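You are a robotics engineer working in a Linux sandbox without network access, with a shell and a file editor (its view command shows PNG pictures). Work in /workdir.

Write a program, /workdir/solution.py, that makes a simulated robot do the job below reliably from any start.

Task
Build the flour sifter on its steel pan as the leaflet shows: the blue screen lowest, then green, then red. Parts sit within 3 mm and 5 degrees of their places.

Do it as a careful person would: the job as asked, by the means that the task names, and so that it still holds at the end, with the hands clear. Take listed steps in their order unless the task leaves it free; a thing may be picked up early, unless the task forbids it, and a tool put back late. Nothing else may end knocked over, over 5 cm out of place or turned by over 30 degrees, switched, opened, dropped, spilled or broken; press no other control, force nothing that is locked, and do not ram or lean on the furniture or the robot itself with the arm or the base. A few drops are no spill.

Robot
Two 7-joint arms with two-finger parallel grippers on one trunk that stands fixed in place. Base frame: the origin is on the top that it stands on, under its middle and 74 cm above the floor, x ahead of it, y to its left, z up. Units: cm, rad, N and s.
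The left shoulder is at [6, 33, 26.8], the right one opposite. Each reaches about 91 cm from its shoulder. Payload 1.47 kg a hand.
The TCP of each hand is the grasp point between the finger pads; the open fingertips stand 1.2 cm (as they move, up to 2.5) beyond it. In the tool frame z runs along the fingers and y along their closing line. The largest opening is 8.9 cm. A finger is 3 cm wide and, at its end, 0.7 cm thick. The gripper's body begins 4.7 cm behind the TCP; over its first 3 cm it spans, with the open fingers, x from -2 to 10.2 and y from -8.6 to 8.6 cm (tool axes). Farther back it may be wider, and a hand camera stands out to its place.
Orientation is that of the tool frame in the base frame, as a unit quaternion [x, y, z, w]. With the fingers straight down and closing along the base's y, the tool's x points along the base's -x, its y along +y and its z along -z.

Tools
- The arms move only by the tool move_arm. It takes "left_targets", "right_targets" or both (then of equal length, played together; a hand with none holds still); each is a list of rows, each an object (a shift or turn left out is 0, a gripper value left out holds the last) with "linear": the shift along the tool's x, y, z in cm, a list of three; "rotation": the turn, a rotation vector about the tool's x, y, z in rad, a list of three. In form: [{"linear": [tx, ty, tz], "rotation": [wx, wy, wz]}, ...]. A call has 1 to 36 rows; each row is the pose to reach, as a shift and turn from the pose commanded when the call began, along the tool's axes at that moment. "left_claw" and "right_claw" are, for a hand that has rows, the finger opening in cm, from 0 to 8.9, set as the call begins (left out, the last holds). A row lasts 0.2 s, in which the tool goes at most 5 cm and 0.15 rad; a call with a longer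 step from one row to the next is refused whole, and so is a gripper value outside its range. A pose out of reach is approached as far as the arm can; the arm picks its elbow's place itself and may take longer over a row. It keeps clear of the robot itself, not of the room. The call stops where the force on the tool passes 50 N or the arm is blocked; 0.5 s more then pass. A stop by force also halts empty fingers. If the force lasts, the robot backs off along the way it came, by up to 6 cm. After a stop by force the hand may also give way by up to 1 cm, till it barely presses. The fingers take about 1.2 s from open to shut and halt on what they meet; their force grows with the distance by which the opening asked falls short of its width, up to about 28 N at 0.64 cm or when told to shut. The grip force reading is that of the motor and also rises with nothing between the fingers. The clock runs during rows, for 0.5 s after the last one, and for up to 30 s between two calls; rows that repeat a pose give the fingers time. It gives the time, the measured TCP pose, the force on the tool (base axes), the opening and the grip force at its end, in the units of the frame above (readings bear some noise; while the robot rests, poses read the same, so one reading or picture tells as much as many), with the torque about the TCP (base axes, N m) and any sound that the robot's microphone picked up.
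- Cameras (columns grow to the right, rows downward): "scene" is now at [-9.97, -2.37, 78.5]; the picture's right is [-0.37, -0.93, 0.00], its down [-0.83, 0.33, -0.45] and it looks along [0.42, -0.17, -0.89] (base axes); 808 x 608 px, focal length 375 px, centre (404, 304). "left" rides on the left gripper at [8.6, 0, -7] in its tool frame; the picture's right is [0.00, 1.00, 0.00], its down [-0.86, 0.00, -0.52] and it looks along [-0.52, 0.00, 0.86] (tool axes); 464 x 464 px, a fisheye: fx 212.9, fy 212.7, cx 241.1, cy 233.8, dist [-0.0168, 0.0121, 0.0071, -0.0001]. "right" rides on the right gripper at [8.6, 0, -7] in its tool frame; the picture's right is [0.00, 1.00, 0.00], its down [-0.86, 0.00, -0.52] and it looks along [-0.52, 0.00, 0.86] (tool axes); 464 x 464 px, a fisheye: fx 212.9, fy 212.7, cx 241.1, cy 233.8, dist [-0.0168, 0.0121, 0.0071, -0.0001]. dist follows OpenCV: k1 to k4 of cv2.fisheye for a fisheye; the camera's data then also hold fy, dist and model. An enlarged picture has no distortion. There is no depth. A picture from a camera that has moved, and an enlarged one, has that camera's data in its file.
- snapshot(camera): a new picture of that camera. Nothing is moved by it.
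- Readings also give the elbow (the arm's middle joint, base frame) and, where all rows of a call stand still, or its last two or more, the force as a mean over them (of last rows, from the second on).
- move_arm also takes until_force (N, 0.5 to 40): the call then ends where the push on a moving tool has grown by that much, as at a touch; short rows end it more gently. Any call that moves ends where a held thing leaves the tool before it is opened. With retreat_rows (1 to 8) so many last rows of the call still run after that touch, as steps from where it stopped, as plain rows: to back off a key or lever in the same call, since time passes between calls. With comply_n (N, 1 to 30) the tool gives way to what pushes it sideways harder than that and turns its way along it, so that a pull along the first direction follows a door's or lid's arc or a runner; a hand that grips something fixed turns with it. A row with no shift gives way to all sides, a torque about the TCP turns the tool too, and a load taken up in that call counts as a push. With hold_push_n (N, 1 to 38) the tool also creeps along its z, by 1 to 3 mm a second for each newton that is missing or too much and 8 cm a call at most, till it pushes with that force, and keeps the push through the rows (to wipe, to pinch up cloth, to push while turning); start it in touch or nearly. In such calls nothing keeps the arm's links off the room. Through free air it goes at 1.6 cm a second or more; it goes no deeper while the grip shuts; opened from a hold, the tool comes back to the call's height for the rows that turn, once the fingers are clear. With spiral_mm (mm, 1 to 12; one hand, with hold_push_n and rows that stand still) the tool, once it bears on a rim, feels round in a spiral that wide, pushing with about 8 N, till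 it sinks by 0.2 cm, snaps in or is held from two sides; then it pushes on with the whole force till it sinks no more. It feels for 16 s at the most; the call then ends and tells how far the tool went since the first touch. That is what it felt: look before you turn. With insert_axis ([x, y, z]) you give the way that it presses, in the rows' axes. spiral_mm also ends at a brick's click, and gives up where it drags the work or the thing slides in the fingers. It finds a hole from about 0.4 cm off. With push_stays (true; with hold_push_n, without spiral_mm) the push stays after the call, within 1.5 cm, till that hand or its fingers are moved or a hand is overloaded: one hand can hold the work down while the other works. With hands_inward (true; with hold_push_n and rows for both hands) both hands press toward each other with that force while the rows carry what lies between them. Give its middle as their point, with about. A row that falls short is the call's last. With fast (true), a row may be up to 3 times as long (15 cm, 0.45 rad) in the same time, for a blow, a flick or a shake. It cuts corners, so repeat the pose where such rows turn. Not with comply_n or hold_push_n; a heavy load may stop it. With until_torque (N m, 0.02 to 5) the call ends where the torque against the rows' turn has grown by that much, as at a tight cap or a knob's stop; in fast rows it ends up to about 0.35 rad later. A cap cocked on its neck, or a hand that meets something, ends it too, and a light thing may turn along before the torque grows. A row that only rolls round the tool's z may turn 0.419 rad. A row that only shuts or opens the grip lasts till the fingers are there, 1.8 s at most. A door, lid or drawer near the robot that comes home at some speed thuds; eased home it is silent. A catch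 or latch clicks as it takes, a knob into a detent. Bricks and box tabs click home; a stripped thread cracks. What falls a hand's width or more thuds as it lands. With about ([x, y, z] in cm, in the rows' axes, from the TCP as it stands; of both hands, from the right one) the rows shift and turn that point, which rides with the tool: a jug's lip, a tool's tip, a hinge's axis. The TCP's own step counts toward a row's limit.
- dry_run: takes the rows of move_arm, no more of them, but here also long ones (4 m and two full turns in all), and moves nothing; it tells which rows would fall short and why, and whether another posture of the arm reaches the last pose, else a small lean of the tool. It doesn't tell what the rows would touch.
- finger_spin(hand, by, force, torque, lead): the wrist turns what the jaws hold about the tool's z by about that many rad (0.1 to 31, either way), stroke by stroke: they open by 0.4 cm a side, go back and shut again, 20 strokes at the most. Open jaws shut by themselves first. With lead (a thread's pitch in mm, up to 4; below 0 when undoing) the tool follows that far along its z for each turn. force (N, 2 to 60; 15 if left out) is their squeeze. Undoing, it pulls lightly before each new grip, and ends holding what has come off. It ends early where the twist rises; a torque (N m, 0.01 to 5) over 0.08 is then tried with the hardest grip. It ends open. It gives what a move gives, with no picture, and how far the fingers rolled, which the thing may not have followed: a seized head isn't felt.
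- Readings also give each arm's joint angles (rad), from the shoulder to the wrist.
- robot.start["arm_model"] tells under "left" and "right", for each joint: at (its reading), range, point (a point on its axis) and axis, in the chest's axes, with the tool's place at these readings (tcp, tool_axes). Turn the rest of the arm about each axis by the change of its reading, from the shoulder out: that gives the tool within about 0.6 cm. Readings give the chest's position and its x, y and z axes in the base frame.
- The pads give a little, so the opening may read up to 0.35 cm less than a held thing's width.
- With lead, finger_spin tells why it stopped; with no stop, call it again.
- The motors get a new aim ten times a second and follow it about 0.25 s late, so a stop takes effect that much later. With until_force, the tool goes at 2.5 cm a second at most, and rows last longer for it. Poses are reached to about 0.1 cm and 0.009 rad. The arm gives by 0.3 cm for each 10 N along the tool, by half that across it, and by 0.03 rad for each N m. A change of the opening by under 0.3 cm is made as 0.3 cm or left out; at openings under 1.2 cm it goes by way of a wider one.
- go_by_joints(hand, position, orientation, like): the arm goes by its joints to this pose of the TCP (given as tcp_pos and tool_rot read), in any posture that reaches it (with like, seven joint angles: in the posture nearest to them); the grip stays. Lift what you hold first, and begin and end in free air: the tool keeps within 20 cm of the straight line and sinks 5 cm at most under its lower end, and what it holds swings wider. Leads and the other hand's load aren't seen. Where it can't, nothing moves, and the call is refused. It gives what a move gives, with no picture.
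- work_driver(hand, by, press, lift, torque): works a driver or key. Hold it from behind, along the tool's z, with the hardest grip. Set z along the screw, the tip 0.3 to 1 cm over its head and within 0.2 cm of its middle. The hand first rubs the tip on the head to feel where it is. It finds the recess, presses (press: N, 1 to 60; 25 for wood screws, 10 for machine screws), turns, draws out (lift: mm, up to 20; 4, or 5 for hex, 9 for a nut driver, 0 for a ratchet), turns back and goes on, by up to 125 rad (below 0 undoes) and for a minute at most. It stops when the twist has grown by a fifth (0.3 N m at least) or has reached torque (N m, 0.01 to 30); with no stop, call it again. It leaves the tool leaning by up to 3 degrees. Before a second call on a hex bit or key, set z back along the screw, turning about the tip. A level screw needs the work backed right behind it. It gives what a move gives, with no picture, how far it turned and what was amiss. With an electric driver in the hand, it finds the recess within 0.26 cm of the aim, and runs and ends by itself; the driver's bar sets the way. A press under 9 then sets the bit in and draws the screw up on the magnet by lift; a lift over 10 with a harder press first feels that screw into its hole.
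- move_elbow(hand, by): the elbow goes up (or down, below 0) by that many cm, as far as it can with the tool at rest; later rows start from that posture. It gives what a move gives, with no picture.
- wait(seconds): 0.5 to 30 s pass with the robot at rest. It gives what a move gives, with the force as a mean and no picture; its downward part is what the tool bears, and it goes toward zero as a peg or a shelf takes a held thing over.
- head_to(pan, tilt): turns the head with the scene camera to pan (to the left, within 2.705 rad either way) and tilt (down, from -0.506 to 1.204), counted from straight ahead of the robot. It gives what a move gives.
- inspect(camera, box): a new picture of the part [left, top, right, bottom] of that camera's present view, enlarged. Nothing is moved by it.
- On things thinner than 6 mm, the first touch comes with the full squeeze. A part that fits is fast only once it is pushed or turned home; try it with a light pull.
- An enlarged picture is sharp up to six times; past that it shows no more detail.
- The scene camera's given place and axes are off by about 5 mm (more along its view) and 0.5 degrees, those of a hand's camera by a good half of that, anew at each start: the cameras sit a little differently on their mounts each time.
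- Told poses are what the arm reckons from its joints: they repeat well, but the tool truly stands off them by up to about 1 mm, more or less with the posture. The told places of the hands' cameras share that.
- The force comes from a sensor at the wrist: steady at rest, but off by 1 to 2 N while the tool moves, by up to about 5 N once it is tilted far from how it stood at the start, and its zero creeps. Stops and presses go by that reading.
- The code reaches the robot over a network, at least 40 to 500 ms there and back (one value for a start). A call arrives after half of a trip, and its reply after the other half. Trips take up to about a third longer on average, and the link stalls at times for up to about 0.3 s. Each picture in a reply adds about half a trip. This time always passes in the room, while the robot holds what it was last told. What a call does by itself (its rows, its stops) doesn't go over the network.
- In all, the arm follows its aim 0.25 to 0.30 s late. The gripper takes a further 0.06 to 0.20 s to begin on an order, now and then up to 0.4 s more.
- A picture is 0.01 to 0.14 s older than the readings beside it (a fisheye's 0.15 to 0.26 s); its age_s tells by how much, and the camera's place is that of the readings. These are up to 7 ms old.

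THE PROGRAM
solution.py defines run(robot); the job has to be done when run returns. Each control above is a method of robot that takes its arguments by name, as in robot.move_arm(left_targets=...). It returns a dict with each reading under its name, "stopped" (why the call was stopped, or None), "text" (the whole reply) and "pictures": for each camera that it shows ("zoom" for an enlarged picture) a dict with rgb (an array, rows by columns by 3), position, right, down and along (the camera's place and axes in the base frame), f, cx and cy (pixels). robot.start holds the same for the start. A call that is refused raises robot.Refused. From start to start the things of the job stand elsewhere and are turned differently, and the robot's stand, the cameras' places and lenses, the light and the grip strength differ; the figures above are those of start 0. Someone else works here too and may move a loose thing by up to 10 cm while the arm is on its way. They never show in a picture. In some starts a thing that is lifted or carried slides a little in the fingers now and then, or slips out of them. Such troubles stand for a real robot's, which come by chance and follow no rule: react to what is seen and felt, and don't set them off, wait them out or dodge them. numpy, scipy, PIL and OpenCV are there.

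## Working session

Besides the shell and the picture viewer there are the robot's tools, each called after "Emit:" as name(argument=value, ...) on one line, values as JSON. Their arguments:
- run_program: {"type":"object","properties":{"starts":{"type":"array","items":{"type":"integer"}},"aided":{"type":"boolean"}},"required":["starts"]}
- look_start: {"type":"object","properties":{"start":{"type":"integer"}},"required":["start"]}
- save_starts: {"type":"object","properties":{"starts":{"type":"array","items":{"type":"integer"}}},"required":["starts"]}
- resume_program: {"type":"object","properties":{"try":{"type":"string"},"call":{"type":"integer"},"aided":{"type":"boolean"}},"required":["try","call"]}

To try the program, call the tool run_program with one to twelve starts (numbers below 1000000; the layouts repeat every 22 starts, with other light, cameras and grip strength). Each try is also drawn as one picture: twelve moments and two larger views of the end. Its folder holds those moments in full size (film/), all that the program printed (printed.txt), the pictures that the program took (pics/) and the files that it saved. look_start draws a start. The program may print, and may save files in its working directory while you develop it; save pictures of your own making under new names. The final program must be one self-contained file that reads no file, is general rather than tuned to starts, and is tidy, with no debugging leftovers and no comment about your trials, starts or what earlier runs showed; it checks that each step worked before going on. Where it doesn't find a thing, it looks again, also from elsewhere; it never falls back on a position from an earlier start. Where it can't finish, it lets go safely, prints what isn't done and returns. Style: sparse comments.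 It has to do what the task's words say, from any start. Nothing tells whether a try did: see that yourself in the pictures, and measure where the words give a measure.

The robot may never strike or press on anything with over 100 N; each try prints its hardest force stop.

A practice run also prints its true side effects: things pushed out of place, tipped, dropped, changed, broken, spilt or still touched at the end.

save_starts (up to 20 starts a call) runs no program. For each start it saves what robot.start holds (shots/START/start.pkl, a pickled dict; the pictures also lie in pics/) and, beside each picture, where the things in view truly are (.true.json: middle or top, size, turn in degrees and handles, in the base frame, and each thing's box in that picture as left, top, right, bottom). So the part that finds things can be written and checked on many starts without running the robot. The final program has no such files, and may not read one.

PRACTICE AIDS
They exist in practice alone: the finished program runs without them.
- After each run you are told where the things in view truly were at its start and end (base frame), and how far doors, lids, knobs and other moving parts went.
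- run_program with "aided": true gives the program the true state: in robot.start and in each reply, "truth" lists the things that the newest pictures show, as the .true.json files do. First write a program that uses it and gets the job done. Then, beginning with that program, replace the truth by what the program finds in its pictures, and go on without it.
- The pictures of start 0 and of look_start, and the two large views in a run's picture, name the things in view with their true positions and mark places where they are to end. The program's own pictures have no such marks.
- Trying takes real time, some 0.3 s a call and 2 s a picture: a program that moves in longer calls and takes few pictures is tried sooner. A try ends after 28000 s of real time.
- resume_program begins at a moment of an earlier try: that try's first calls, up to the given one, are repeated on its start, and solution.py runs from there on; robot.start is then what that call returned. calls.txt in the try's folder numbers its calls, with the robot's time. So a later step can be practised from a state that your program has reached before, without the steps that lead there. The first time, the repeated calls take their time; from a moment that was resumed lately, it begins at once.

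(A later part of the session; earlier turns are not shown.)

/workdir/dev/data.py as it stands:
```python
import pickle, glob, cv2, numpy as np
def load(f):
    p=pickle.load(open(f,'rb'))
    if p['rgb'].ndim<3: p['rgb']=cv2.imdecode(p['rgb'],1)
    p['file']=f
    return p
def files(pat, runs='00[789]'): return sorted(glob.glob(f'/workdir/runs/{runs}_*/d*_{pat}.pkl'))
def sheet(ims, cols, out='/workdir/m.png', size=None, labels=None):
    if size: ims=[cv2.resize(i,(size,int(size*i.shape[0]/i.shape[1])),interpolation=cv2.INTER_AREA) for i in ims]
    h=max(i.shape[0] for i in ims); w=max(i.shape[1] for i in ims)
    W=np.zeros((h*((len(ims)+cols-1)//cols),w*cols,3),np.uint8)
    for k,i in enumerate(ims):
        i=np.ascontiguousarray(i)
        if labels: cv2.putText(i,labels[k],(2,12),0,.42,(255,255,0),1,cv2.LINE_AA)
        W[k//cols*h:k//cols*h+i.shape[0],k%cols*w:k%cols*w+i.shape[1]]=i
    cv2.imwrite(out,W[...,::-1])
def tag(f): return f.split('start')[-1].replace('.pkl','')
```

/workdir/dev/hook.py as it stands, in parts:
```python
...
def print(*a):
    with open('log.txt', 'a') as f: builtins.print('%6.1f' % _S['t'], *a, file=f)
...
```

```bash
cd /workdir && sed -n 330,900p dev/main.py
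```

```text
        """Small coloured or dark things on the table, as x, y and radius."""
        light, warm, green = self.tones(0)
        odd = (warm > 0.18) | (light < -0.8) | (abs(green) > 0.2)
        wood = ~odd & (warm > -0.15) & self.seen
        table = YS[wood.sum(0) * CELL > 12][0] + 1 < GROUND[..., 1]
        contours, _ = cv2.findContours(opened(odd & table & self.seen & (GROUND[..., 0] > 12), 9, 9),
                                       cv2.RETR_EXTERNAL, cv2.CHAIN_APPROX_SIMPLE)
        circles = [cv2.minEnclosingCircle(contour) for contour in contours]
        return [(XS[0] + row * CELL, YS[0] + column * CELL, size * CELL)
                for (column, row), size in circles if size * CELL < 7]


class Calibration:
    """Kalman filter for the stack's axis and for how far each hand's camera sees things off (tool frame)."""

    COLUMNS = dict(stack=slice(0, 2), left=slice(2, 5), right=slice(5, 8))

    def __init__(self):
        self.state = np.zeros(8)
        self.cover = np.eye(8) * 0.25 ** 2

    def __getitem__(self, name):
        return self.state[self.COLUMNS[name]]

    def restart_stack(self, place):
        self.state[:2] = place[:2]
        self.cover[:2] = self.cover[:, :2] = 0
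        self.cover[:2, :2] = np.eye(2) * 9

    def update(self, seen, **terms):
        rows = np.zeros((len(seen), 8))
        for name, matrix in terms.items():
            rows[:, self.COLUMNS[name]] = matrix
        self.cover[:2, :2] += np.eye(2) * 0.03 ** 2
        gain = self.cover @ rows.T @ np.linalg.inv(rows @ self.cover @ rows.T + np.eye(len(seen)) * 0.1 ** 2)
        self.state += gain @ (seen - rows @ self.state)
        self.cover -= gain @ rows @ self.cover


class Arm:
    def __init__(self, robot, side):
        self.robot, self.side = robot, side
        self.read(robot.start)
        self.lens = robot.start['pictures'][side]
        self.mount = {key: self.rotation.inv().apply(self.lens[key]) for key in ('right', 'down', 'along')}
        self.eye = self.to_tool(self.lens['position'])

    def read(self, reply):
        self.position = np.array(reply[f'{self.side}_tcp_pos'], float)
        self.rotation = Rotation.from_quat(reply[f'{self.side}_tool_rot'])
        self.opening = reply[f'{self.side}_opening']
        return reply

    def to_tool(self, points):
        return (points - self.position) @ self.rotation.as_matrix()

    def to_base(self, point):
        return self.position + self.rotation.apply(point)

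    def azimuth(self, position):
        x, y = position[:2] - SHOULDER[self.side]
        middle = 0.5 * OUTWARD[self.side]
        return middle + wrap(np.arctan2(y, x) - middle)

    def pose_at(self, position, yaw, lean):
        azimuth = self.azimuth(position)
        return np.r_[position, azimuth + wrap(yaw - azimuth), lean]

    @property
    def pose(self):
        _, y, z = self.rotation.as_matrix().T
        yaw = np.arctan2(y[1], y[0]) + np.pi / 2
        return self.pose_at(self.position, yaw, np.arcsin(z[:2] @ [np.cos(yaw), np.sin(yaw)]))

    def bringing(self, hold, place, yaw, lean):
        """The pose that has the tool-frame point `hold` at `place`."""
        return self.pose_at(place - attitude([0, 0, 0, yaw, lean]).apply(hold), yaw, lean)

    def strain(self, pose):
        """How awkward a pose is for this arm; infinite where it is surely out of reach."""
        wrist = (pose[:3] - attitude(pose).apply(WRIST * UP))[:2]
        reach, roll = norm(wrist - SHOULDER[self.side]), abs(pose[3] - self.azimuth(pose))
        if roll > 2.4 or not 18.5 < reach < 68 or min(norm(wrist - place) for place in SHOULDER.values()) < 17:
            return np.inf
        return 0.5 * roll + 0.03 * abs(reach - 38) + 0.2 * max(0, reach - 58) + 4 * abs(pose[4])

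    def rows(self, poses):
        inverse, rows, last = self.rotation.inv(), [], np.zeros(3)
        for pose in poses:
            turn = (inverse * attitude(pose)).as_rotvec()
            last = turn * (1 - 2 * np.pi / norm(turn)) if norm(turn - last) > np.pi else turn
            rows.append(dict(linear=self.to_tool(pose[:3]).tolist(), rotation=last.tolist()))
        return {f'{self.side}_targets': rows}

    def reaches(self, *way):
        try:
            return self.robot.dry_run(**self.rows(trace([self.pose, *way], 10, 0.6)))['text'].startswith('every')
        except self.robot.Refused:
            return False

    def move(self, *way, step=4.0):
        poses = trace([self.pose, *way, way[-1], way[-1]], step, 0.13)
        while len(poses):
            count = min(36, int(np.sum(np.cumsum(abs(poses[:, 3] - self.pose[3]) > 2.8) == 0)))
            reply = self.read(self.robot.move_arm(**self.rows(poses[:count])))
            if reply['stopped'] or norm(self.position - poses[count - 1, :3]) > 1.0:
                raise Trouble(f"{self.side} arm: {reply['stopped'] or 'fell short'}")
            poses = poses[count:]

    def lower(self, pose):
        """Goes gently to `pose`; tells whether a touch ended the move."""
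        poses = trace([self.pose, pose], max(0.35, norm(pose[:3] - self.position) / 30), 0.13)
        return bool(self.read(self.robot.move_arm(**self.rows(poses), until_force=4))['stopped'])

    def grip(self, opening):
        self.read(self.robot.move_arm(**{f'{self.side}_targets': [dict(linear=[0, 0, 0])],
                                         f'{self.side}_claw': opening}))

    def swing(self, degrees, reach):
        """Goes high over the table, so many degrees outward from straight ahead, with the elbow up."""
        yaw = OUTWARD[self.side] * np.radians(degrees)
        pose = np.r_[SHOULDER[self.side] + reach * np.array([np.cos(yaw), np.sin(yaw)]), 31, yaw, 0]
        self.read(self.robot.go_by_joints(hand=self.side, position=pose[:3].tolist(),
                                          orientation=attitude(pose).as_quat().tolist(),
                                          like=[-float(np.radians(degrees)), -0.3, 0, 2.1, 0, 1.3, 0]))

    @property
    def outward(self):
        return np.degrees(OUTWARD[self.side] * self.azimuth(self.position))

    def rise(self):
        """Up, and in toward the shoulder as far as that height needs."""
        pose = self.pose
        if pose[2] < 29:
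            high = at_height(pose, 31)
            spoke = pose[:2] - SHOULDER[self.side]
            high[:2] += spoke * (np.clip(norm(spoke), 28, 52) / norm(spoke) - 1)
            self.move(at_height(pose, max(pose[2], 21)), high)

    def ready(self):
        self.rise()
        if self.outward > 75:
            self.swing(60, 42)
        self.swing(-10, 34)

    def park(self):
        self.rise()
        if self.outward < -25:
            self.swing(-10, 34)
        if self.outward < 55:
            self.swing(60, 42)
        if self.outward < 135:
            self.swing(140, 48)

    def overview(self):
        return Overview(self.robot.snapshot(camera=self.side)['pictures'][self.side])

    def zoom(self, point, radius):
        lens = dict(self.lens, position=self.to_base(self.eye),
                    **{key: self.rotation.apply(axis) for key, axis in self.mount.items()})
        middle, half = project(lens, point), lens['f'] * radius / norm(point - lens['position'])
        box = np.clip(np.r_[middle - half, middle + half], 0, len(lens['rgb']))
        return self.robot.inspect(camera=self.side, box=[int(edge) for edge in box])['pictures']['zoom']


@dataclass
class Plan:
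    arm: Arm
    part: Part
    hold: np.ndarray   # the part's foot in the tool frame
    grasp: np.ndarray  # pose at the part
    put: np.ndarray    # pose at the stack


class Job:
    def __init__(self, robot):
        self.robot = robot
        self.arms = [Arm(robot, side) for side in OUTWARD]
        self.calibration = Calibration()
        self.built = 1
        self.drifts = np.zeros((len(ORDER), 3))  # of each built part from the pan's axis
        self.loose = []
        self.clutter = []
        self.leaflets = None
        self.stack_known = False
        self.failed = []
        self.carried = None

    # What is known of the table

    @property
    def stack(self):
        return self.calibration['stack']

    def level(self, index):
        name, foot = ORDER[index]
        return Part(name, np.r_[self.stack, foot])

    @property
    def top(self):
        return max(foot + SHAPES[name].height for name, foot in ORDER[:self.built])

    @property
    def support(self):
        """The index of the part that takes the next one."""
        return self.built - (3 if ORDER[self.built - 1][0] == 'sweeper' else 1)

    def wanted(self, name):
        return sum(name == other for other, _ in ORDER[self.built:]) - sum(name == part.name for part in self.loose)

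    def complete(self):
        return self.stack_known and all(self.wanted(name) <= 0 for name in SHAPES)

    def clearance(self, poses, points, but=None, stack=True):
        """How far tool-frame points stay off everything on the table, at the worst of these poses."""
        points = np.vstack([pose[:3] + attitude(pose).apply(points) for pose in poses])
        posts = [(*part.at[:2], part.shape.radius, part.at[2] + part.shape.height)
                 for part in self.loose if part is not but]
        posts += [(*thing, 17.0) for thing in self.clutter
                  if all(norm(part.at[:2] - thing[:2]) > 5 for part in self.loose)]
        posts = np.array(posts + TRUNK + [(*self.stack, 4.4, self.top)] * stack)
        x, y, z = points.T[..., None]
        gaps = [np.maximum(np.hypot(x - posts[:, 0], y - posts[:, 1]) - posts[:, 2], z - posts[:, 3])]
        if self.leaflets:
            foot, spans = self.leaflets
            gaps.append(foot + 18.5 - x)
            gaps += [np.max([(foot - x) * 0.85 + z * 0.52, low - y, y - high], 0) for low, high in spans]
        return min(gap.min() for gap in gaps)

    def take_in(self, view):
        """Adds the missing parts that a picture shows."""
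        eye = view.pic['position']
        for part in view.parts():
            if self.leaflets:
                foot, spans = self.leaflets
                if part.at[0] > foot and any(low - 3 < part.at[1] < high + 3 for low, high in spans):
                    continue
            if self.stack_known:
                sight = np.linspace(part.at, part.at + (eye - part.at) * self.top / eye[2], 20)
                if norm(sight[:, :2] - self.stack, axis=1).min() < 4.5:
                    continue
            if any(norm(part.at - other.at) < 4 for other in self.loose):
                continue
            if part.name == 'pan' and not self.stack_known:
                self.calibration.restart_stack(part.at)
                self.stack_known = True
            elif self.wanted(part.name) > 0:
                self.loose.append(part)

    def find_stack(self, view):
        """Finds the stack's rim again, where it was or near by."""
        eye = view.pic['position']
        filled = ring_mean(view.grey(self.top), 0, 3.8) > 0.6
        rims = [at + self.top * UP for _, at in peaks(view.rims(self.top) * filled * view.seen, 0.55)]
        rims = [at for at in rims if all(norm(np.cross(part.at + 2 * UP - eye, at - eye)) > 3 * norm(at - eye)
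                                         for part in self.loose)]
        nearest = min(rims, key=lambda at: norm(at[:2] - self.stack), default=None)
        if nearest is not None and 2.2 < norm(nearest[:2] - self.stack) < 14:
            self.calibration.restart_stack(nearest)

    def survey(self):
        """Looks over the table with the head, then with the hands for what is still missing."""
        for arm in self.arms:
            arm.park()
        self.robot.head_to(pan=-0.05, tilt=1.05)
        view = Overview(self.robot.inspect(camera='scene', box=[170, 135, 670, 490])['pictures']['zoom'])
        if self.stack_known:
            self.find_stack(view)
        self.loose = []
        self.leaflets = self.leaflets or view.leaflets()
        self.take_in(view)
        if self.built == 1:
            self.clutter = [thing for thing in view.clutter()
                            if all(norm(part.at[:2] - thing[:2]) > 5.5 for part in self.loose + [self.level(0)])]
        for arm in self.arms[::-1]:
            for degrees, reach in ((60, 34), (20, 34), (-25, 44), (-65, 32)):
                if self.complete():
                    return
                arm.swing(degrees, reach)
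                self.take_in(arm.overview())
            arm.park()

    # Measuring with a hand's camera; places are as that camera sees them

    def offset(self, arm):
        return arm.rotation.apply(self.calibration[arm.side])

    def locate(self, arm, name, guess, span, walled=False, behind=None):
        shape = SHAPES[name]

        def hides(points, at):
            local = arm.to_tool(points - self.offset(arm))
            hidden = in_hand(local, arm.opening)
            if shape.radius < 4 and arm.opening < shape.width + 0.2:
                hidden[:] = False
            if walled:
                hidden |= in_solids(points - at * [1, 1, 0], [(4.05, 4.5, 0, self.top + self.offset(arm)[2] + 0.1)])
            if behind:
                load = behind.part.shape
                hidden |= in_solids(points - self.offset(arm) - arm.to_base(behind.hold),
                                    [(0, load.radius + 0.3, -0.3, load.height)])
            return hidden

        size = max(radius for radius, _ in shape.edges) + span + 0.7
        at, score = fit_edges(arm.zoom(guess + shape.height / 2 * UP, size), shape, guess, span, hides)
        return at if score > (0.45 if name == 'sweeper' else 0.33) else None

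    def locate_load(self, plan, walled=False):
        """Where the carried part is seen, in the tool frame."""
        arm, part = plan.arm, plan.part
        if abs(arm.opening - part.shape.width) > 0.25:
            raise Trouble(f'the {part.name} left the fingers')
        at = self.locate(arm, part.name, arm.to_base(plan.hold) + self.offset(arm), 1.0, walled)
        if at is None:
            raise Trouble(f'the {part.name} is not seen upright in the fingers')
        return arm.to_tool(at)

    def locate_seat(self, arm):
        """Where the next part's foot is to go."""
        support = self.level(self.support)
        at = self.locate(arm, support.name, support.at + self.offset(arm), 1.8, support.shape is SCREEN, self.carried)
        if at is None:
            raise Trouble('the stack is not seen where it was')
        if norm((at - self.offset(arm) - support.at)[:2]) > 1:
            self.calibration.restart_stack(at)
        self.calibration.update(at - support.at[2] * UP, stack=np.eye(3, 2), **{arm.side: arm.rotation.as_matrix()})
        return at + (ORDER[self.built][1] - support.at[2]) * UP

    # Planning

    def route(self, start, end, points, but=None):
        """A way between two poses, as low as the things between them allow."""
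        ways = [[at_height(start, z), at_height(end, z), end] for z in np.arange(min(start[2], end[2]), 32, 2.0)]
        return max(ways, key=lambda way: min(2.0, self.clearance(trace(way[:2], 3, 0.3), points, but))
                   + min(2.0, self.clearance(trace([start, way[0]], 3, 0.3), points, but)) - 0.02 * way[0][2])

    def viewpoint(self, put):
        """The pose from which the camera looks down into the stack, past the part in the fingers."""
        view = raised(put, self.top + 2 - ORDER[self.built][1])
        view[:2] -= 5.5 * np.array([np.cos(put[3]), np.sin(put[3])])
        return view

    def plans(self, name):
        """Ways to take a part of this name and put it on the stack, the best first."""
        shape, seat = SHAPES[name], self.level(self.built).at
        hand, yaws, rated = hand_points(shape.width + 2.2), np.radians(np.arange(0, 360, 15)), []
        for arm, offset, lean in product(self.arms, {shape.offset, -shape.offset}, (0, -0.35)):
            hold = [0, offset, FINGERTIP] - attitude([0, 0, 0, 0, lean]).inv().apply((shape.tip - 0.8 * lean) * UP)
            puts = [arm.bringing(hold, seat, yaw, lean) for yaw in yaws]
            costs = np.array([max(arm.strain(put), arm.strain(self.viewpoint(put)))
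                              - 2 * min(3, self.clearance([put, self.viewpoint(put)], hand, stack=False))
                              for put in puts])
            for part, yaw in product([part for part in self.loose if part.name == name], yaws):
                grasp = arm.bringing(hold, part.at, yaw, lean)
                totals = costs + [0.3 * abs(put[3] - grasp[3]) for put in puts] + arm.strain(grasp)
                if np.isfinite(totals.min()):
                    cost = totals.min() - 2 * min(3, self.clearance([grasp], hand, part)) - 0.5 * (arm.outward < 100)
                    cost += sum(2 * np.exp(-(old.grasp[3] - grasp[3]) ** 2) + 1 for old in self.failed
                                if old.arm is arm and norm(old.part.at - part.at) < 3)
                    rated.append((cost, Plan(arm, part, hold, grasp, puts[totals.argmin()])))
        return [plan for _, plan in sorted(rated, key=lambda entry: entry[0])]

    def lookout(self, plan):
        return raised(plan.grasp, plan.part.shape.height - plan.part.shape.tip + 4.5)

    def approach(self, plan):
        return self.route(plan.arm.pose, self.lookout(plan), hand_points(plan.part.shape.width + 2.2))

    def carry(self, plan):
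        shape = plan.part.shape
        load = plan.hold + attitude(plan.grasp).inv().apply(circle(shape.radius, -0.5, 12))
        start = raised(plan.grasp, 3)
        way = self.route(start, self.viewpoint(plan.put), np.vstack([hand_points(shape.width), load]), plan.part)
        return [start, *way]

    def choose(self, name):
        plans = self.plans(name)
        for arm in dict.fromkeys(plan.arm for plan in plans):
            for other in self.arms:
                if other is not arm:
                    other.park()
            arm.ready()
            for plan in [plan for plan in plans if plan.arm is arm][:12]:
                if arm.reaches(*self.approach(plan), plan.grasp, *self.carry(plan), raised(plan.put, 5), plan.put):
                    return plan
        raise Trouble(f'no {name} within reach')

    # The steps

    def pick(self, plan):
        arm, part, shape = plan.arm, plan.part, plan.part.shape
        arm.grip(shape.width + 2.2)
        arm.move(*self.approach(plan))
        at = self.locate(arm, part.name, part.at + self.offset(arm), 2.0)
        if at is None:
            raise Trouble(f'the {part.name} is not where it was')
        self.calibration.update(at[2:] - part.at[2], **{arm.side: arm.rotation.as_matrix()[2:]})
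        part.at[:2] = (at - self.offset(arm))[:2]
        plan.grasp = arm.bringing(plan.hold, part.at, *plan.grasp[3:])
        arm.move(raised(plan.grasp, shape.height - shape.tip + 1.5))
        if arm.lower(plan.grasp):
            raise Trouble(f'the fingers met something on the way down to the {part.name}')
        arm.grip(0)
        if abs(arm.opening - shape.width) > 0.25:
            raise Trouble(f'the fingers missed the {part.name}')
        self.carried = plan

    def seat(self, plan, seat, held):
        """Lowers the part till it bears; tells whether it went home."""
        arm, shape = plan.arm, plan.part.shape
        put = arm.bringing(held, seat, *plan.put[3:])
        hover = raised(put, shape.entry + 0.9)
        arm.move(at_height(put, max(arm.position[2], hover[2])), hover)
        arm.lower(raised(put, -0.6))
        if abs(arm.opening - shape.width) > 0.25:
            raise Trouble(f'the {plan.part.name} left the fingers')
        if (arm.to_base(held) - seat)[2] < 0.33 * shape.entry:
            return True
        held = self.locate_load(plan, walled=shape.entry > 1)
        return (arm.to_base(held) - seat)[2] < 0.4 * shape.entry

    def place(self, plan):
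        arm, part = plan.arm, plan.part
        drift = self.drifts[self.support]
        arm.move(*self.carry(plan))
        for attempt in range(4):
            seat = self.locate_seat(arm)
            held = self.locate_load(plan)
            if attempt == 0:
                centred = slice(0 if part.name == 'frame' else 1, 2)
                self.calibration.update((held - plan.hold)[centred], **{arm.side: np.eye(3)[centred]})
            nudge = circle(0.1, 0, 3)[attempt - 1] if attempt else -drift * 0.05 / max(norm(drift), 0.05)
            if self.seat(plan, seat + nudge, held):
                break
            view = self.viewpoint(plan.put)
            arm.move(at_height(arm.pose, view[2]), view)
        else:
            raise Trouble(f'the {part.name} does not go home')
        aimed = arm.to_base(held)
        arm.grip(part.shape.width + 1.0)
        self.carried = None
        self.loose.remove(part)
        arm.move(at_height(arm.pose, max(self.top, seat[2] + part.shape.height) + FINGERTIP + 5))
        at = self.locate(arm, part.name, seat, 1.0, walled=part.shape.entry > 1)
        if at is None or norm(at - seat) > (0.9 if part.name == 'sweeper' else 0.3):
            raise Trouble(f'the {part.name} does not sit in its place')
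        self.drifts[self.built] = drift + ((at + aimed) / 2 - seat) * [1, 1, 0]

    def let_go(self):
        """Sets down what a hand holds, and takes the hands up."""
        plan, self.carried = self.carried, None
        if plan and plan.arm.opening > 0.25:
            arm = plan.arm
            arm.move(at_height(arm.pose, max(arm.position[2], self.viewpoint(plan.put)[2])), *self.carry(plan)[-2::-1])
            arm.lower(raised(plan.grasp, -0.4))
        for arm in self.arms:
            if arm.position[2] < 29:
                arm.grip(min(arm.opening + 1.2, 4.4) if arm.opening < 2.4 else arm.opening)
                arm.rise()

    def add_part(self):
        name = ORDER[self.built][0]
        for _ in range(8):
            plan = None
            try:
                if not self.stack_known or not any(part.name == name for part in self.loose):
                    self.survey()
                if not self.stack_known:
                    raise Trouble('the pan is not found')
                plan = self.choose(name)
                self.pick(plan)
                self.place(plan)
                self.built += 1
                return True
            except (Trouble, self.robot.Refused) as trouble:
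                print(f'{name}: {trouble}')
                self.failed += [plan] * bool(plan)
                self.let_go()
                self.survey()
        return False

    def build(self):
        while self.built < len(ORDER) and self.add_part():
            pass
        for arm in self.arms:
            arm.park()


def run(robot):
    job = Job(robot)
    job.build()
    left = [name for name, _ in ORDER[job.built:]]
    print('Not done: ' + ', '.join(left) if left else 'The sifter is built.')
```

```bash
cd /workdir && cat dev/hook.py dev/lg.sh dev/sh.py; ls runs dev
```

```text
# ---------------- development logging ----------------
import builtins, pickle, time, traceback
np.set_printoptions(precision=2, suppress=True, linewidth=200)
_S = dict(n=0, t=0, truth=None, robot=None)
def print(*a):
    with open('log.txt', 'a') as f: builtins.print('%6.1f' % _S['t'], *a, file=f)
def _keep(tag, pic, **kw):
    _S['n'] += 1; d = dict(pic, truth=_S['truth'], **kw); d['rgb'] = cv2.imencode('.png', pic['rgb'])[1]
    pickle.dump(d, open('d%03d_%s.pkl' % (_S['n'], tag), 'wb'))
class _Robot:
    def __init__(s, r): s.r = r; s.start = r.start; s.Refused = r.Refused
    def __getattr__(s, k):
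        f = getattr(s.r, k)
        def g(**a):
            try: o = f(**a)
            except s.Refused as e: print('   REFUSED', k, str(e)[:200]); raise
            _S['t'] = o.get('time_s', _S['t']); _S['truth'] = o.get('truth')
            if k == 'dry_run':
                if not o['text'].startswith('every'): print('   dry:', o['text'][:160])
            else:
                ex = [l for l in o['text'].split('\n') if 'heard' in l or 'as far as' in l]
                if ex or (o.get('stopped') and 'until_force' not in a): print('   NOTE', k, o.get('stopped'), [e[:200] for e in ex])
            return o
        return g
_fit = fit_edges
def fit_edges(pic, shape, guess, span, hides):
    at, sc = _fit(pic, shape, guess, span, hides); name = [k for k in SHAPES if SHAPES[k] is shape][0]
    _keep('fit_' + name, pic, guess=guess, at=at, score=sc, span=span)
    print('   fit', _S['n'], name, at, 'd', at - guess, 'score %.2f' % sc); return at, sc
_ov = Overview.__init__
def _init(s, pic): _keep('view', pic); _ov(s, pic)
Overview.__init__ = _init
def _wrap(cls, name, after):
    f = getattr(cls, name)
    def g(s, *a, **k):
        r = f(s, *a, **k); after(s, r, *a); return r
    setattr(cls, name, g)
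_wrap(Job, 'take_in', lambda s, r, v: print('  view', _S['n'], 'stack', s.stack, ' '.join(f'{p.name}{p.at[:2].round()}' for p in s.loose), 'missing', [n for n in SHAPES if s.wanted(n) > 0]))
_wrap(Job, 'survey', lambda s, r: print('  leaflets', s.leaflets, 'clutter', np.round(s.clutter).tolist()))
_wrap(Job, 'choose', lambda s, p, n: print('==', s.built, n, p.arm.side, 'grasp', p.grasp, 'put', p.put, 'clear %.1f' % s.clearance([p.grasp], hand_points(p.part.shape.width + 2.2), p.part), 'cal', s.calibration.state))
_wrap(Job, 'locate_load', lambda s, r, p: print('   held', r - p.hold - s.calibration[p.arm.side], 'o', p.arm.opening))
_wrap(Job, 'seat', lambda s, r, p, seat, held: print('   seat', r, p.arm.to_base(held) - seat, '' if r else 'HIGH'))
_wrap(Job, 'place', lambda s, r, p: print('   drift', s.drifts[s.built][:2]))
_run = run
def run(robot):
    t = time.process_time()
    try: _run(_Robot(robot))
    except Exception: print('CRASH', traceback.format_exc()); builtins.print('CRASH')
    print('cpu %.1f' % (time.process_time() - t))
#!/bin/bash
# short report of troubles
for d in "$@"; do echo "## $d $(tail -2 $d/log.txt | cut -c8-60 | tr '\n' ' ')"; grep -E "NOTE|REFUSED|HIGH|CRASH|^ *[0-9.]+ [a-z]+: |Error" $d/log.txt | cut -c1-150; done
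import sys; sys.path.insert(0,'/workdir/dev')
from data import *
import main as M
def draw(f,size=600):
    p=load(f); im=p['rgb']; s=size/im.shape[1]; im=cv2.resize(im,None,fx=s,fy=s,interpolation=cv2.INTER_CUBIC)
    if 'at' in p:
        sh=M.SHAPES[f[:-4].split('_')[-1]]
        for r,z in sh.edges:
            for u,v in (M.project(p,p['at']+M.circle(r,z,48))+.5)*s-.5: cv2.circle(im,(int(u*16),int(v*16)),14,(0,255,0),-1,cv2.LINE_AA,4)
    return im,tag(f)+(' %.2f'%p['score'] if 'score' in p else '')
if __name__=='__main__':
    fs=[]
    for a in sys.argv[1:]:
        run,ns=a.split(':')
        for n in ns.split(','): fs+=glob.glob(f'/workdir/runs/{run}/d{int(n):03d}_*.pkl')
    L=[draw(f,600 if len(fs)<=6 else 440) for f in fs]
    sheet([l[0] for l in L],min(len(L),3 if len(fs)<=6 else 4),labels=[l[1] for l in L])
dev:
aided.py
data.py
det.py
ev2.py
ev3.py
ev4.py
evalfit.py
evd.py
fit.py
hook.py
kin.py
lg.sh
lib0.py
lib1.py
main.py
mont.py
prof.py
rect.py
scan.py
sh.py
show.py
t.py
vis.py

runs:
003_start0
004_start1
005_start1
006_start2
007_start1
008_start0
008_start10
008_start11
008_start15
008_start17
008_start2
008_start3
008_start6
009_start26
009_start27
009_start29
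009_start30
009_start31
009_start34
009_start35
009_start36
009_start38
009_start40
009_start41
009_start42
010_start0
011_start0
012_start1
012_start2
012_start3
012_start4
012_start41
012_start5
012_start7
012_start8
```

```bash
cd /workdir && cat dev/main.py dev/hook.py > solution.py && cat dev/data.py dev/ev4.py
```

```text
import pickle, glob, cv2, numpy as np
def load(f):
    p=pickle.load(open(f,'rb'))
    if p['rgb'].ndim<3: p['rgb']=cv2.imdecode(p['rgb'],1)
    p['file']=f
    return p
def files(pat, runs='00[789]'): return sorted(glob.glob(f'/workdir/runs/{runs}_*/d*_{pat}.pkl'))
def sheet(ims, cols, out='/workdir/m.png', size=None, labels=None):
    if size: ims=[cv2.resize(i,(size,int(size*i.shape[0]/i.shape[1])),interpolation=cv2.INTER_AREA) for i in ims]
    h=max(i.shape[0] for i in ims); w=max(i.shape[1] for i in ims)
    W=np.zeros((h*((len(ims)+cols-1)//cols),w*cols,3),np.uint8)
    for k,i in enumerate(ims):
        i=np.ascontiguousarray(i)
        if labels: cv2.putText(i,labels[k],(2,12),0,.42,(255,255,0),1,cv2.LINE_AA)
        W[k//cols*h:k//cols*h+i.shape[0],k%cols*w:k%cols*w+i.shape[1]]=i
    cv2.imwrite(out,W[...,::-1])
def tag(f): return f.split('start')[-1].replace('.pkl','')
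import ev2, main as M, numpy as np, time, pickle
from ev2 import *
def measure(p,k,g,span,depth,hides):
    at,s=M.fit_edges(p,M.SHAPES[dict(screen='blue').get(k,k)],g,span,hides); return dict(at=at,score=s)
ev2.measure=measure
from multiprocessing import Pool
fs=[f for f in files('*_*') if 'lift' not in f]
t=time.time(); res=[r for r in Pool(2).map(one,fs) if r]; print(len(res),time.time()-t); med=offsets(res)
for st in ('look','held','stack','after'):
    for k in EDGES:
        L=[r for r in res if r['stage']==st and r['k']==k]
        if not L: continue
        e=np.array([r['e']-med[key(r)] for r in L]); s=np.array([r['score'] for r in L]); bad=np.abs(e).max(1)>.25
        print(st,k,len(L),'bad',bad.sum(),'mean',e[~bad].mean(0),'std',e[~bad].std(0),'score %.2f min %.2f'%(np.median(s),s[~bad].min()),[(tag(r['f']),float(round(r['score'],2))) for r,b in zip(L,bad) if b][:2])
```

Emit:
run_program(starts=[52,53,56,57,58,60,62,63], aided=true)

```text
start 52: the program ran to its end; ended at 335 s after 207 calls; force stops 0; side effects: none; picture: runs/013_start52/film.png
truly, at the start (base frame, cm): sifter pan middle [31.1, 1.7, 1.8], turned -178.0 degrees; sieve frame middle [12.2, 10.2, 2.0], turned -108.0 degrees; fine screen middle [32.0, -10.4, 1.1], turned -99.0 degrees; sweeper middle [49.6, 31.3, 0.8], turned 11.0 degrees; sieve frame middle [13.5, -4.0, 2.0], turned -118.0 degrees; medium screen middle [27.7, 15.5, 1.1], turned -82.0 degrees; sweeper middle [32.4, -24.9, 0.8], turned 172.0 degrees; sieve frame middle [19.9, 27.8, 2.0], turned -177.0 degrees; coarse screen middle [10.8, -17.9, 1.1], turned -94.0 degrees; sweeper middle [39.9, 14.2, 0.8], turned 166.0 degrees; sifter lid middle [43.5, -5.0, 1.5], turned -90.0 degrees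; flour sifter leaflet middle [58.4, 2.0, 13.3], turned -90.0 degrees; light switch rocker middle [68.4, -50.0, 45.3], turned to 7.0 degrees (shut -7.0, open 7.0)
truly, at the end (base frame, cm): sifter pan middle [31.1, 1.7, 1.8], turned -178.0 degrees; sieve frame middle [31.2, 1.6, 8.2], turned -140.0 degrees; fine screen middle [31.2, 1.7, 5.0], turned -98.0 degrees; sweeper middle [32.0, 1.3, 11.7], turned -19.0 degrees; sieve frame middle [31.2, 1.7, 4.9], turned -89.0 degrees; medium screen middle [31.2, 1.6, 8.3], turned -97.0 degrees; sweeper middle [30.5, 1.4, 5.1], turned -159.0 degrees; sieve frame middle [31.2, 1.6, 11.5], turned -178.0 degrees; sweeper middle [30.5, 1.7, 8.4], turned 169.0 degrees; sifter lid middle [31.2, 1.5, 14.3], turned -85.0 degrees
truly, parts that move: light switch rocker turns from -7 (shut) to 7 (open) degrees: 7 at the start, 7 to 7 on the way, 7 at the end

start 53: the program ran to its end; ended at 412 s after 234 calls; force stops 0; side effects: none; picture: runs/013_start53/film.png
truly, at the start (base frame, cm): sifter pan middle [35.2, -4.0, 1.8], turned -88.0 degrees; sieve frame middle [21.3, 0.8, 2.0], turned -154.0 degrees; fine screen middle [47.4, -26.3, 1.1], turned -180.0 degrees; sweeper middle [46.0, 26.1, 0.8], turned -96.0 degrees; sieve frame middle [20.7, -11.5, 2.0], turned 85.0 degrees; medium screen middle [35.1, 13.9, 1.1], turned -98.0 degrees; sweeper middle [32.5, -14.5, 0.8], turned -58.0 degrees; sieve frame middle [23.2, 26.5, 2.0], turned 97.0 degrees; coarse screen middle [27.7, -35.8, 1.1], turned -70.0 degrees; sweeper middle [47.2, 11.0, 0.8], turned -140.0 degrees; sifter lid middle [46.6, -5.9, 1.5], turned 177.0 degrees; flour sifter leaflet middle [63.4, -3.0, 13.3], turned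 -90.0 degrees; light switch rocker middle [73.4, -55.0, 45.3], turned to 7.0 degrees (shut -7.0, open 7.0); spindle middle [41.5, 37.8, 8.1], turned -90.0 degrees; spindle holder middle [41.5, 37.8, 1.5], turned -90.0 degrees
truly, at the end (base frame, cm): sifter pan middle [35.2, -4.0, 1.8], turned -88.0 degrees; sieve frame middle [35.3, -4.0, 4.9], turned -166.0 degrees; fine screen middle [35.3, -4.0, 5.0], turned -180.0 degrees; sweeper middle [35.1, -4.8, 8.4], turned -112.0 degrees; sieve frame middle [35.3, -4.1, 8.2], turned 99.0 degrees; medium screen middle [35.3, -4.1, 8.3], turned -117.0 degrees; sweeper middle [35.7, -3.4, 11.7], turned 62.0 degrees; sieve frame middle [35.3, -4.0, 11.5], turned 67.0 degrees; coarse screen middle [35.3, -4.0, 11.6], turned -27.0 degrees; sweeper middle [34.7, -4.5, 5.1], turned -140.0 degrees; sifter lid middle [35.2, -4.0, 14.3], turned -100.0 degrees
truly, parts that move: light switch rocker turns from -7 (shut) to 7 (open) degrees: 7 at the start, 7 to 7 on the way, 7 at the end

start 56: the program ran to its end; ended at 366 s after 202 calls; force stops 0; side effects: none; picture: runs/013_start56/film.png
truly, at the start (base frame, cm): sifter pan middle [32.4, 0.1, 1.8], turned 3.0 degrees; sieve frame middle [17.5, 12.2, 2.0], turned 135.0 degrees; fine screen middle [31.5, -18.0, 1.1], turned -77.0 degrees; sweeper middle [47.8, 12.0, 0.8], turned -110.0 degrees; sieve frame middle [10.5, -16.6, 2.0], turned 79.0 degrees; medium screen middle [37.2, 18.9, 1.1], turned 161.0 degrees; sweeper middle [46.3, -21.1, 0.8], turned 131.0 degrees; sieve frame middle [24.1, 29.5, 2.0], turned 141.0 degrees; coarse screen middle [32.8, -37.9, 1.1], turned 91.0 degrees; sweeper middle [16.3, -2.1, 0.8],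 turned 35.0 degrees; sifter lid middle [46.7, -4.0, 1.5], turned -98.0 degrees; flour sifter leaflet middle [63.4, -3.0, 13.3], turned -90.0 degrees; spindle middle [41.5, 37.8, 8.1], turned -90.0 degrees
truly, at the end (base frame, cm): sifter pan middle [32.4, 0.1, 1.8], turned 3.0 degrees; sieve frame middle [32.5, 0.1, 4.9], turned 117.0 degrees; fine screen middle [32.6, 0.2, 5.0], turned -61.0 degrees; sweeper middle [32.3, -0.6, 11.7], turned -110.0 degrees; sieve frame middle [32.6, 0.1, 8.2], turned 104.0 degrees; medium screen middle [32.6, 0.2, 8.3], turned 146.0 degrees; sweeper middle [32.2, 0.8, 8.4], turned 131.0 degrees; sieve frame middle [32.5, 0.1, 11.5], turned 92.0 degrees; coarse screen middle [32.6, 0.1, 11.6], turned 150.0 degrees; sifter lid middle [32.5, 0.1, 14.3], turned -98.0 degrees

start 57: the program ran to its end; ended at 328 s after 206 calls; force stops 0; side effects: none; picture: runs/013_start57/film.png
truly, at the start (base frame, cm): sifter pan middle [26.7, -1.6, 1.8], turned 94.0 degrees; sieve frame middle [25.9, 10.9, 2.0], turned 52.0 degrees; fine screen middle [54.8, -34.1, 1.1], turned 62.0 degrees; sweeper middle [43.4, 29.1, 0.8], turned 36.0 degrees; sieve frame middle [12.0, -5.5, 2.0], turned -108.0 degrees; medium screen middle [40.0, 9.2, 1.1], turned -58.0 degrees; sweeper middle [20.2, -26.9, 0.8], turned 47.0 degrees; sieve frame middle [11.3, 10.9, 2.0], turned -87.0 degrees; coarse screen middle [41.9, -33.7, 1.1], turned -14.0 degrees; sweeper middle [30.0, 25.5, 0.8], turned 143.0 degrees; sifter lid middle [39.2, -19.8, 1.5], turned -100.0 degrees; flour sifter leaflet middle [63.4, -3.0, 13.3], turned -90.0 degrees; light switch rocker middle [73.4, -55.0, 45.3], turned to 7.0 degrees (shut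 -7.0, open 7.0)
truly, at the end (base frame, cm): sifter pan middle [26.7, -1.6, 1.8], turned 94.0 degrees; sieve frame middle [26.8, -1.6, 8.2], turned 54.0 degrees; fine screen middle [26.9, -1.6, 5.0], turned 107.0 degrees; sweeper middle [27.5, -1.1, 8.4], turned 36.0 degrees; sieve frame middle [26.8, -1.6, 4.9], turned -99.0 degrees; medium screen middle [26.9, -1.6, 8.3], turned -72.0 degrees; sweeper middle [27.3, -1.0, 11.7], turned 46.0 degrees; sieve frame middle [26.8, -1.6, 11.5], turned -41.0 degrees; coarse screen middle [26.8, -1.6, 11.6], turned 33.0 degrees; sweeper middle [26.8, -0.9, 5.1], turned 98.0 degrees; sifter lid middle [26.8, -1.6, 14.3], turned -84.0 degrees
truly, parts that move: light switch rocker turns from -7 (shut) to 7 (open) degrees: 7 at the start, 7 to 7 on the way, 7 at the end

start 58: the program ran to its end; ended at 295 s after 187 calls; force stops 0; side effects: none; picture: runs/013_start58/film.png
truly, at the start (base frame, cm): sifter pan middle [29.4, 2.3, 1.8], turned 178.0 degrees; sieve frame middle [15.4, 13.1, 2.0], turned -152.0 degrees; fine screen middle [30.1, -12.9, 1.1], turned -106.0 degrees; sweeper middle [42.4, 20.6, 0.8], turned 34.0 degrees; sieve frame middle [15.5, -3.5, 2.0], turned -172.0 degrees; medium screen middle [27.9, 14.7, 1.1], turned -96.0 degrees; sweeper middle [45.5, -27.8, 0.8], turned 67.0 degrees; sieve frame middle [21.1, 30.2, 2.0], turned -152.0 degrees; coarse screen middle [12.9, -16.5, 1.1], turned -61.0 degrees; sweeper middle [39.8, 11.1, 0.8], turned -62.0 degrees; sifter lid middle [43.5, -5.0, 1.5], turned -90.0 degrees; flour sifter leaflet middle [58.4, 2.0, 13.3], turned -90.0 degrees
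truly, at the end (base frame, cm): sifter pan middle [29.4, 2.3, 1.8], turned 178.0 degrees; sieve frame middle [29.4, 2.2, 8.2], turned -155.0 degrees; fine screen middle [29.4, 2.3, 5.0], turned -107.0 degrees; sweeper middle [30.0, 2.7, 8.4], turned 34.0 degrees; sieve frame middle [29.4, 2.3, 4.9], turned -160.0 degrees; medium screen middle [29.4, 2.3, 8.3], turned -96.0 degrees; sweeper middle [29.6, 3.1, 11.7], turned 84.0 degrees; sieve frame middle [29.4, 2.3, 11.5], turned -149.0 degrees; sweeper middle [30.1, 2.0, 5.1], turned -24.0 degrees; sifter lid middle [29.4, 2.2, 14.3], turned -90.0 degrees

start 60: the program ran to its end; ended at 305 s after 190 calls; force stops 0; side effects: none; picture: runs/013_start60/film.png
truly, at the start (base frame, cm): sifter pan middle [35.0, -13.0, 1.8], turned -90.0 degrees; sieve frame middle [19.3, -0.7, 2.0], turned -81.0 degrees; fine screen middle [22.6, -16.1, 1.1], turned 19.0 degrees; sweeper middle [53.6, 14.6, 0.8], turned 80.0 degrees; sieve frame middle [40.3, -43.9, 2.0], turned -136.0 degrees; medium screen middle [45.5, -9.4, 1.1], turned -10.0 degrees; sweeper middle [37.0, -24.4, 0.8], turned 160.0 degrees; sieve frame middle [24.0, 14.4, 2.0], turned 81.0 degrees; coarse screen middle [24.0, -33.9, 1.1], turned 15.0 degrees; sweeper middle [47.6, 2.1, 0.8], turned -72.0 degrees; sifter lid middle [48.2, -20.6, 1.5], turned -91.0 degrees; flour sifter leaflet middle [63.4, -13.0, 13.3], turned -90.0 degrees; spindle middle [41.5, 27.8, 8.1], turned -90.0 degrees; spindle holder middle [41.5, 27.8, 1.5], turned -90.0 degrees
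truly, at the end (base frame, cm): sifter pan middle [35.0, -13.0, 1.8], turned -90.0 degrees; sieve frame middle [35.0, -12.9, 4.9], turned -109.0 degrees; fine screen middle [35.1, -12.9, 5.0], turned 19.0 degrees; sweeper middle [34.9, -12.1, 11.7], turned 112.0 degrees; sieve frame middle [35.1, -13.0, 8.2], turned -90.0 degrees; medium screen middle [35.1, -12.9, 8.3], turned -25.0 degrees; sweeper middle [34.5, -12.4, 5.1], turned 145.0 degrees; sieve frame middle [35.2, -12.9, 11.5], turned 53.0 degrees; coarse screen middle [35.2, -12.8, 11.6], turned 45.0 degrees; sweeper middle [35.3, -13.6, 8.4], turned -72.0 degrees; sifter lid middle [35.1, -12.9, 14.3], turned -96.0 degrees

start 62: the program ran to its end; ended at 301 s after 189 calls; force stops 0; side effects: none; picture: runs/013_start62/film.png
truly, at the start (base frame, cm): sifter pan middle [35.2, -17.6, 1.8], turned -63.0 degrees; sieve frame middle [23.0, 1.9, 2.0], turned -121.0 degrees; fine screen middle [42.7, -31.5, 1.1], turned -83.0 degrees; sweeper middle [34.5, 6.1, 0.8], turned -131.0 degrees; sieve frame middle [11.3, -15.0, 2.0], turned -72.0 degrees; medium screen middle [23.2, -13.1, 1.1], turned 7.0 degrees; sweeper middle [42.7, -44.4, 0.8], turned -129.0 degrees; sieve frame middle [46.9, 17.2, 2.0], turned 87.0 degrees; coarse screen middle [26.7, -33.5, 1.1], turned 6.0 degrees; sweeper middle [40.0, -5.1, 0.8], turned 170.0 degrees; sifter lid middle [48.2, -19.4, 1.5], turned -92.0 degrees; flour sifter leaflet middle [64.3, -10.2, 13.3], turned -89.0 degrees; spindle middle [41.5, 27.8, 8.1], turned -90.0 degrees; spindle holder middle [41.5, 27.8, 1.5], turned -90.0 degrees
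truly, at the end (base frame, cm): sifter pan middle [35.2, -17.6, 1.8], turned -63.0 degrees; sieve frame middle [35.2, -17.5, 4.9], turned -140.0 degrees; fine screen middle [35.3, -17.5, 5.0], turned -68.0 degrees; sweeper middle [34.6, -17.7, 11.7], turned -147.0 degrees; sieve frame middle [35.3, -17.4, 8.2], turned -117.0 degrees; medium screen middle [35.3, -17.3, 8.3], turned 7.0 degrees; sweeper middle [35.3, -18.2, 5.1], turned -83.0 degrees; sieve frame middle [35.3, -17.4, 11.5], turned 56.0 degrees; coarse screen middle [35.3, -17.3, 11.6], turned 36.0 degrees; sweeper middle [34.5, -17.2, 8.4], turned 170.0 degrees; sifter lid middle [35.3, -17.3, 14.3], turned -92.0 degrees

start 63: the program ran to its end; ended at 328 s after 205 calls; force stops 0; side effects: none; picture: runs/013_start63/film.png
truly, at the start (base frame, cm): sifter pan middle [28.7, -0.2, 1.8], turned -93.0 degrees; sieve frame middle [19.2, 18.5, 2.0], turned -3.0 degrees; fine screen middle [28.0, -12.2, 1.1], turned -77.0 degrees; sweeper middle [46.2, 32.2, 0.8], turned -102.0 degrees; sieve frame middle [12.3, 0.0, 2.0], turned -169.0 degrees; medium screen middle [30.5, 11.8, 1.1], turned 179.0 degrees; sweeper middle [15.9, -20.9, 0.8], turned 82.0 degrees; sieve frame middle [25.3, 29.8, 2.0], turned 179.0 degrees; coarse screen middle [35.4, -25.1, 1.1], turned 33.0 degrees; sweeper middle [43.0, 10.7, 0.8], turned -38.0 degrees; sifter lid middle [43.5, -5.0, 1.5], turned -90.0 degrees; flour sifter leaflet middle [58.4, 2.0, 13.3], turned -90.0 degrees
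truly, at the end (base frame, cm): sifter pan middle [28.7, -0.2, 1.8], turned -93.0 degrees; sieve frame middle [28.8, -0.2, 11.5], turned -3.0 degrees; fine screen middle [28.7, -0.2, 5.0], turned -77.0 degrees; sweeper middle [28.1, -0.6, 5.1], turned -148.0 degrees; sieve frame middle [28.7, -0.2, 4.9], turned 179.0 degrees; medium screen middle [28.8, -0.2, 8.3], turned 179.0 degrees; sweeper middle [28.9, 0.5, 11.7], turned 83.0 degrees; sieve frame middle [28.7, -0.3, 8.2], turned 134.0 degrees; coarse screen middle [28.8, -0.2, 11.6], turned 63.0 degrees; sweeper middle [29.4, -0.6, 8.4], turned -38.0 degrees; sifter lid middle [28.8, -0.2, 14.3], turned -90.0 degrees
```

```bash
cd /workdir && dev/lg.sh runs/013*; sed -n 1,40p runs/013_start56/log.txt | cut -c1-220; cd dev; python - <<'E'
from data import *
f=sorted(glob.glob('/workdir/runs/013_start56/d*_fit_*.pkl'))[1]
p=load(f); print(f,[k for k in p]); print(p['truth'])
E
```

```text
## runs/013_start52 The sifter is built. cpu 6.7 
  79.3 sweeper: the sweeper is not where it was
## runs/013_start53 The sifter is built. cpu 9.5 
 315.3    NOTE move_arm stopped in row 5 (right hand): the held thing left the tool; the commanded pose is now the measured one []
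 315.3 lid: right arm: stopped in row 5 (right hand): the held thing left the tool; the commanded pose is now the measured one
 357.5    NOTE move_arm stopped in row 4 (left hand): the held thing left the tool; the commanded pose is now the measured one []
 357.5 lid: left arm: stopped in row 4 (left hand): the held thing left the tool; the commanded pose is now the measured one
## runs/013_start56 The sifter is built. cpu 5.9 
## runs/013_start57 The sifter is built. cpu 6.7 
 205.3 frame: the fingers missed the frame
## runs/013_start58 The sifter is built. cpu 5.8 
## runs/013_start60 The sifter is built. cpu 6.1 
## runs/013_start62 The sifter is built. cpu 6.0 
## runs/013_start63 The sifter is built. cpu 6.3 
 117.1    NOTE move_arm None ["left hand out of reach, approached as far as the arm can: row 2 (row 2: the arm would meet the robot's body; short by 0
 118.3 frame: the fingers missed the frame
  18.9   view 1 stack [33.4 -0.6] blue[ 32. -19.] green[38. 18.] red[ 34. -39.] lid[48. -5.] sweeper[49. 12.] sweeper[ 48. -23.] frame[25. 30.] frame[18. 12.] frame[ 11. -18.] sweeper[16. -3.] missing []
  18.9   leaflets (np.float64(55.400000000000055), [array([-25.4,  17.8]), array([44.2, 52.6])]) clutter [[58.0, 52.0, 2.0], [49.0, 48.0, 2.0], [43.0, 38.0, 4.0], [41.0, 47.0, 2.0], [34.0, 47.0, 1.0]]
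  25.2 == 1 frame right grasp [21.97  9.94  4.5   1.05  0.  ] put [36.31 -3.51  7.4   0.79  0.  ] clear 4.5 cal [33.4 -0.6  0.   0.   0.   0.   0.   0. ]
  32.7    fit 2 frame [17.5  12.54 -0.17] d [-0.9   0.54 -0.17] score 0.72
  42.0    fit 3 pan [32.5   0.44 -0.2 ] d [-0.9   1.04 -0.05] score 0.86
  42.0    fit 4 frame [29.5  -4.21  5.53] d [ 0.02  0.31 -0.03] score 0.72
  42.0    held [ 0.24 -0.21  0.02] o 0.58
  46.7    seat True [ 0.04  0.02 -0.02] 
  49.4    fit 5 frame [32.53  0.47  2.72] d [0.03 0.02 0.02] score 0.72
  49.4    drift [0.04 0.02]
  54.0 == 2 blue right grasp [ 32.4  -19.     3.2    0.52   0.  ] put [32.48  0.17  7.1   0.79  0.  ] clear 6.8 cal [32.48  0.17  0.    0.    0.    0.2  -0.18  0.17]
  59.4    fit 6 blue [ 31.6  -17.7   -0.16] d [-0.88  1.04  0.02] score 0.73
  68.0    fit 7 frame [32.54  0.46  2.73] d [ 0.05  0.01 -0.  ] score 0.68
  68.0    fit 8 blue [28.56 -3.43  8.8 ] d [-0.05 -0.02  0.01] score 0.72
  68.0    held [-0.05 -0.02 -0.01] o 1.22
  73.9    seat True [ 0.06  0.02 -0.04] 
  76.8    fit 9 blue [32.57  0.45  3.72] d [ 0.03 -0.01 -0.01] score 0.70
  76.8    drift [0.06 0.01]
  81.4 == 3 sweeper right grasp [16.4  -3.4   3.22  1.05  0.  ] put [32.51  0.17  7.52  1.05  0.  ] clear 5.1 cal [32.51  0.17  0.    0.    0.    0.2  -0.19  0.17]
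  88.1    fit 10 sweeper [15.62 -2.25 -0.14] d [-0.72  0.88  0.03] score 0.81
  96.4    fit 11 blue [32.49  0.45  3.73] d [ 0.04  0.   -0.01] score 0.53
  96.4    fit 12 sweeper [29.61 -4.34  8.73] d [-0.03 -0.01  0.02] score 0.64
  96.4    held [-0.02 -0.03 -0.02] o 2.08
 101.8    seat True [-0.01  0.04 -0.09] 
 104.7    fit 13 sweeper [32.5   0.55  4.2 ] d [0.01 0.1  0.07] score 0.75
 104.7    drift [0.04 0.08]
 120.0 == 4 frame left grasp [ 15.18 -16.73   4.5   -1.31   0.  ] put [35.45  3.09 10.7  -0.79  0.  ] clear 5.2 cal [32.54  0.17  0.    0.    0.    0.2  -0.2   0.16]
 127.6    fit 14 frame [ 10.23 -16.17  -0.5 ] d [-0.97  1.63 -0.5 ] score 0.71
 137.6    fit 15 frame [32.    0.35  2.42] d [-0.54  0.18 -0.05] score 0.54
 137.6    fit 16 frame [28.17  4.2   8.5 ] d [-0.03  0.    0.1 ] score 0.68
 137.6    held [-0.03  0.02 -0.1 ] o 0.58
 142.2    seat True [ 0.   -0.03  0.06] 
 145.0    fit 17 frame [31.95  0.37  5.7 ] d [-0.04  0.02 -0.02] score 0.68
 145.0    drift [-0.    0.01]
 148.8 == 5 green left grasp [38.   18.4   3.2  -0.52  0.  ] put [32.47  0.19 10.4  -0.79  0.  ] clear 7.1 cal [32.47  0.19 -0.4   0.2   0.45  0.22 -0.18  0.16]
 153.5    fit 18 blue [36.7  18.98 -0.49] d [-0.85  0.55 -0.04] score 0.69
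 162.4    fit 19 frame [31.99  0.34  5.69] d [-0.06  0.01 -0.05] score 0.65
 162.4    fit 20 blue [28.02  4.28 11.7 ] d [-0.02  0.06  0.01] score 0.65
 162.4    held [-0.06 -0.03 -0.01] o 1.15
 168.3    seat True [ 0.06 -0.05 -0.03] 
/workdir/runs/013_start56/d003_fit_pan.pkl ['position', 'right', 'down', 'along', 'f', 'cx', 'cy', 'age_s', 'rgb', 'truth', 'guess', 'at', 'score', 'span', 'file']
[{'name': 'sifter pan', 'centre': [32.4, 0.1, 1.8], 'size': [8.8, 8.8, 3.6], 'yaw': 3.0, 'tilt': 0, 'foot_top_z': [0.0, 3.6]}, {'name': 'sieve frame', 'centre': [29.5, -4.5, 7.7], 'size': [8.8, 8.8, 4.0], 'yaw': 116.0, 'tilt': 0, 'foot_top_z': [5.7, 9.8]}, {'name': 'fine screen', 'centre': [31.5, -18.0, 1.1], 'size': [8.0, 8.0, 2.2], 'yaw': -77.0, 'tilt': 0, 'foot_top_z': [0.0, 2.2]}, {'name': 'sweeper', 'centre': [47.8, 12.0, 0.8], 'size': [4.9, 5.7, 1.6], 'yaw': -110.0, 'tilt': 0, 'foot_top_z': [0.0, 1.6]}, {'name': 'sieve frame', 'centre': [10.5, -16.6, 2.0], 'size': [8.8, 8.8, 4.0], 'yaw': 79.0, 'tilt': 0, 'foot_top_z': [0.0, 4.0]}, {'name': 'medium screen', 'centre': [37.2, 18.9, 1.1], 'size': [8.0, 8.0, 2.2], 'yaw': 161.0, 'tilt': 0, 'foot_top_z': [0.0, 2.2]}, {'name': 'sweeper', 'centre': [46.3, -21.1, 0.8], 'size': [4.9, 5.7, 1.6], 'yaw': 131.0, 'tilt': 0, 'foot_top_z': [0.0, 1.6]}, {'name': 'sieve frame', 'centre': [24.1, 29.5, 2.0], 'size': [8.8, 8.8, 4.0], 'yaw': 141.0, 'tilt': 0, 'foot_top_z': [0.0, 4.0]}, {'name': 'coarse screen', 'centre': [32.8, -37.9, 1.1], 'size': [8.0, 8.0, 2.2], 'yaw': 91.0, 'tilt': 0, 'foot_top_z': [0.0, 2.2]}, {'name': 'sweeper', 'centre': [16.3, -2.1, 0.8], 'size': [4.9, 5.7, 1.6], 'yaw': 35.0, 'tilt': 0, 'foot_top_z': [0.0, 1.6]}, {'name': 'sifter lid', 'centre': [46.7, -4.0, 1.5], 'size': [8.8, 8.8, 3.0], 'yaw': -98.0, 'tilt': 0, 'foot_top_z':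 [0.0, 3.0]}, {'name': 'flour sifter leaflet', 'centre': [63.4, -3.0, 13.3], 'size': [42.0, 19.3, 26.5], 'yaw': -90.0, 'tilt': 0, 'foot_top_z': [0.0, 26.5]}]
```

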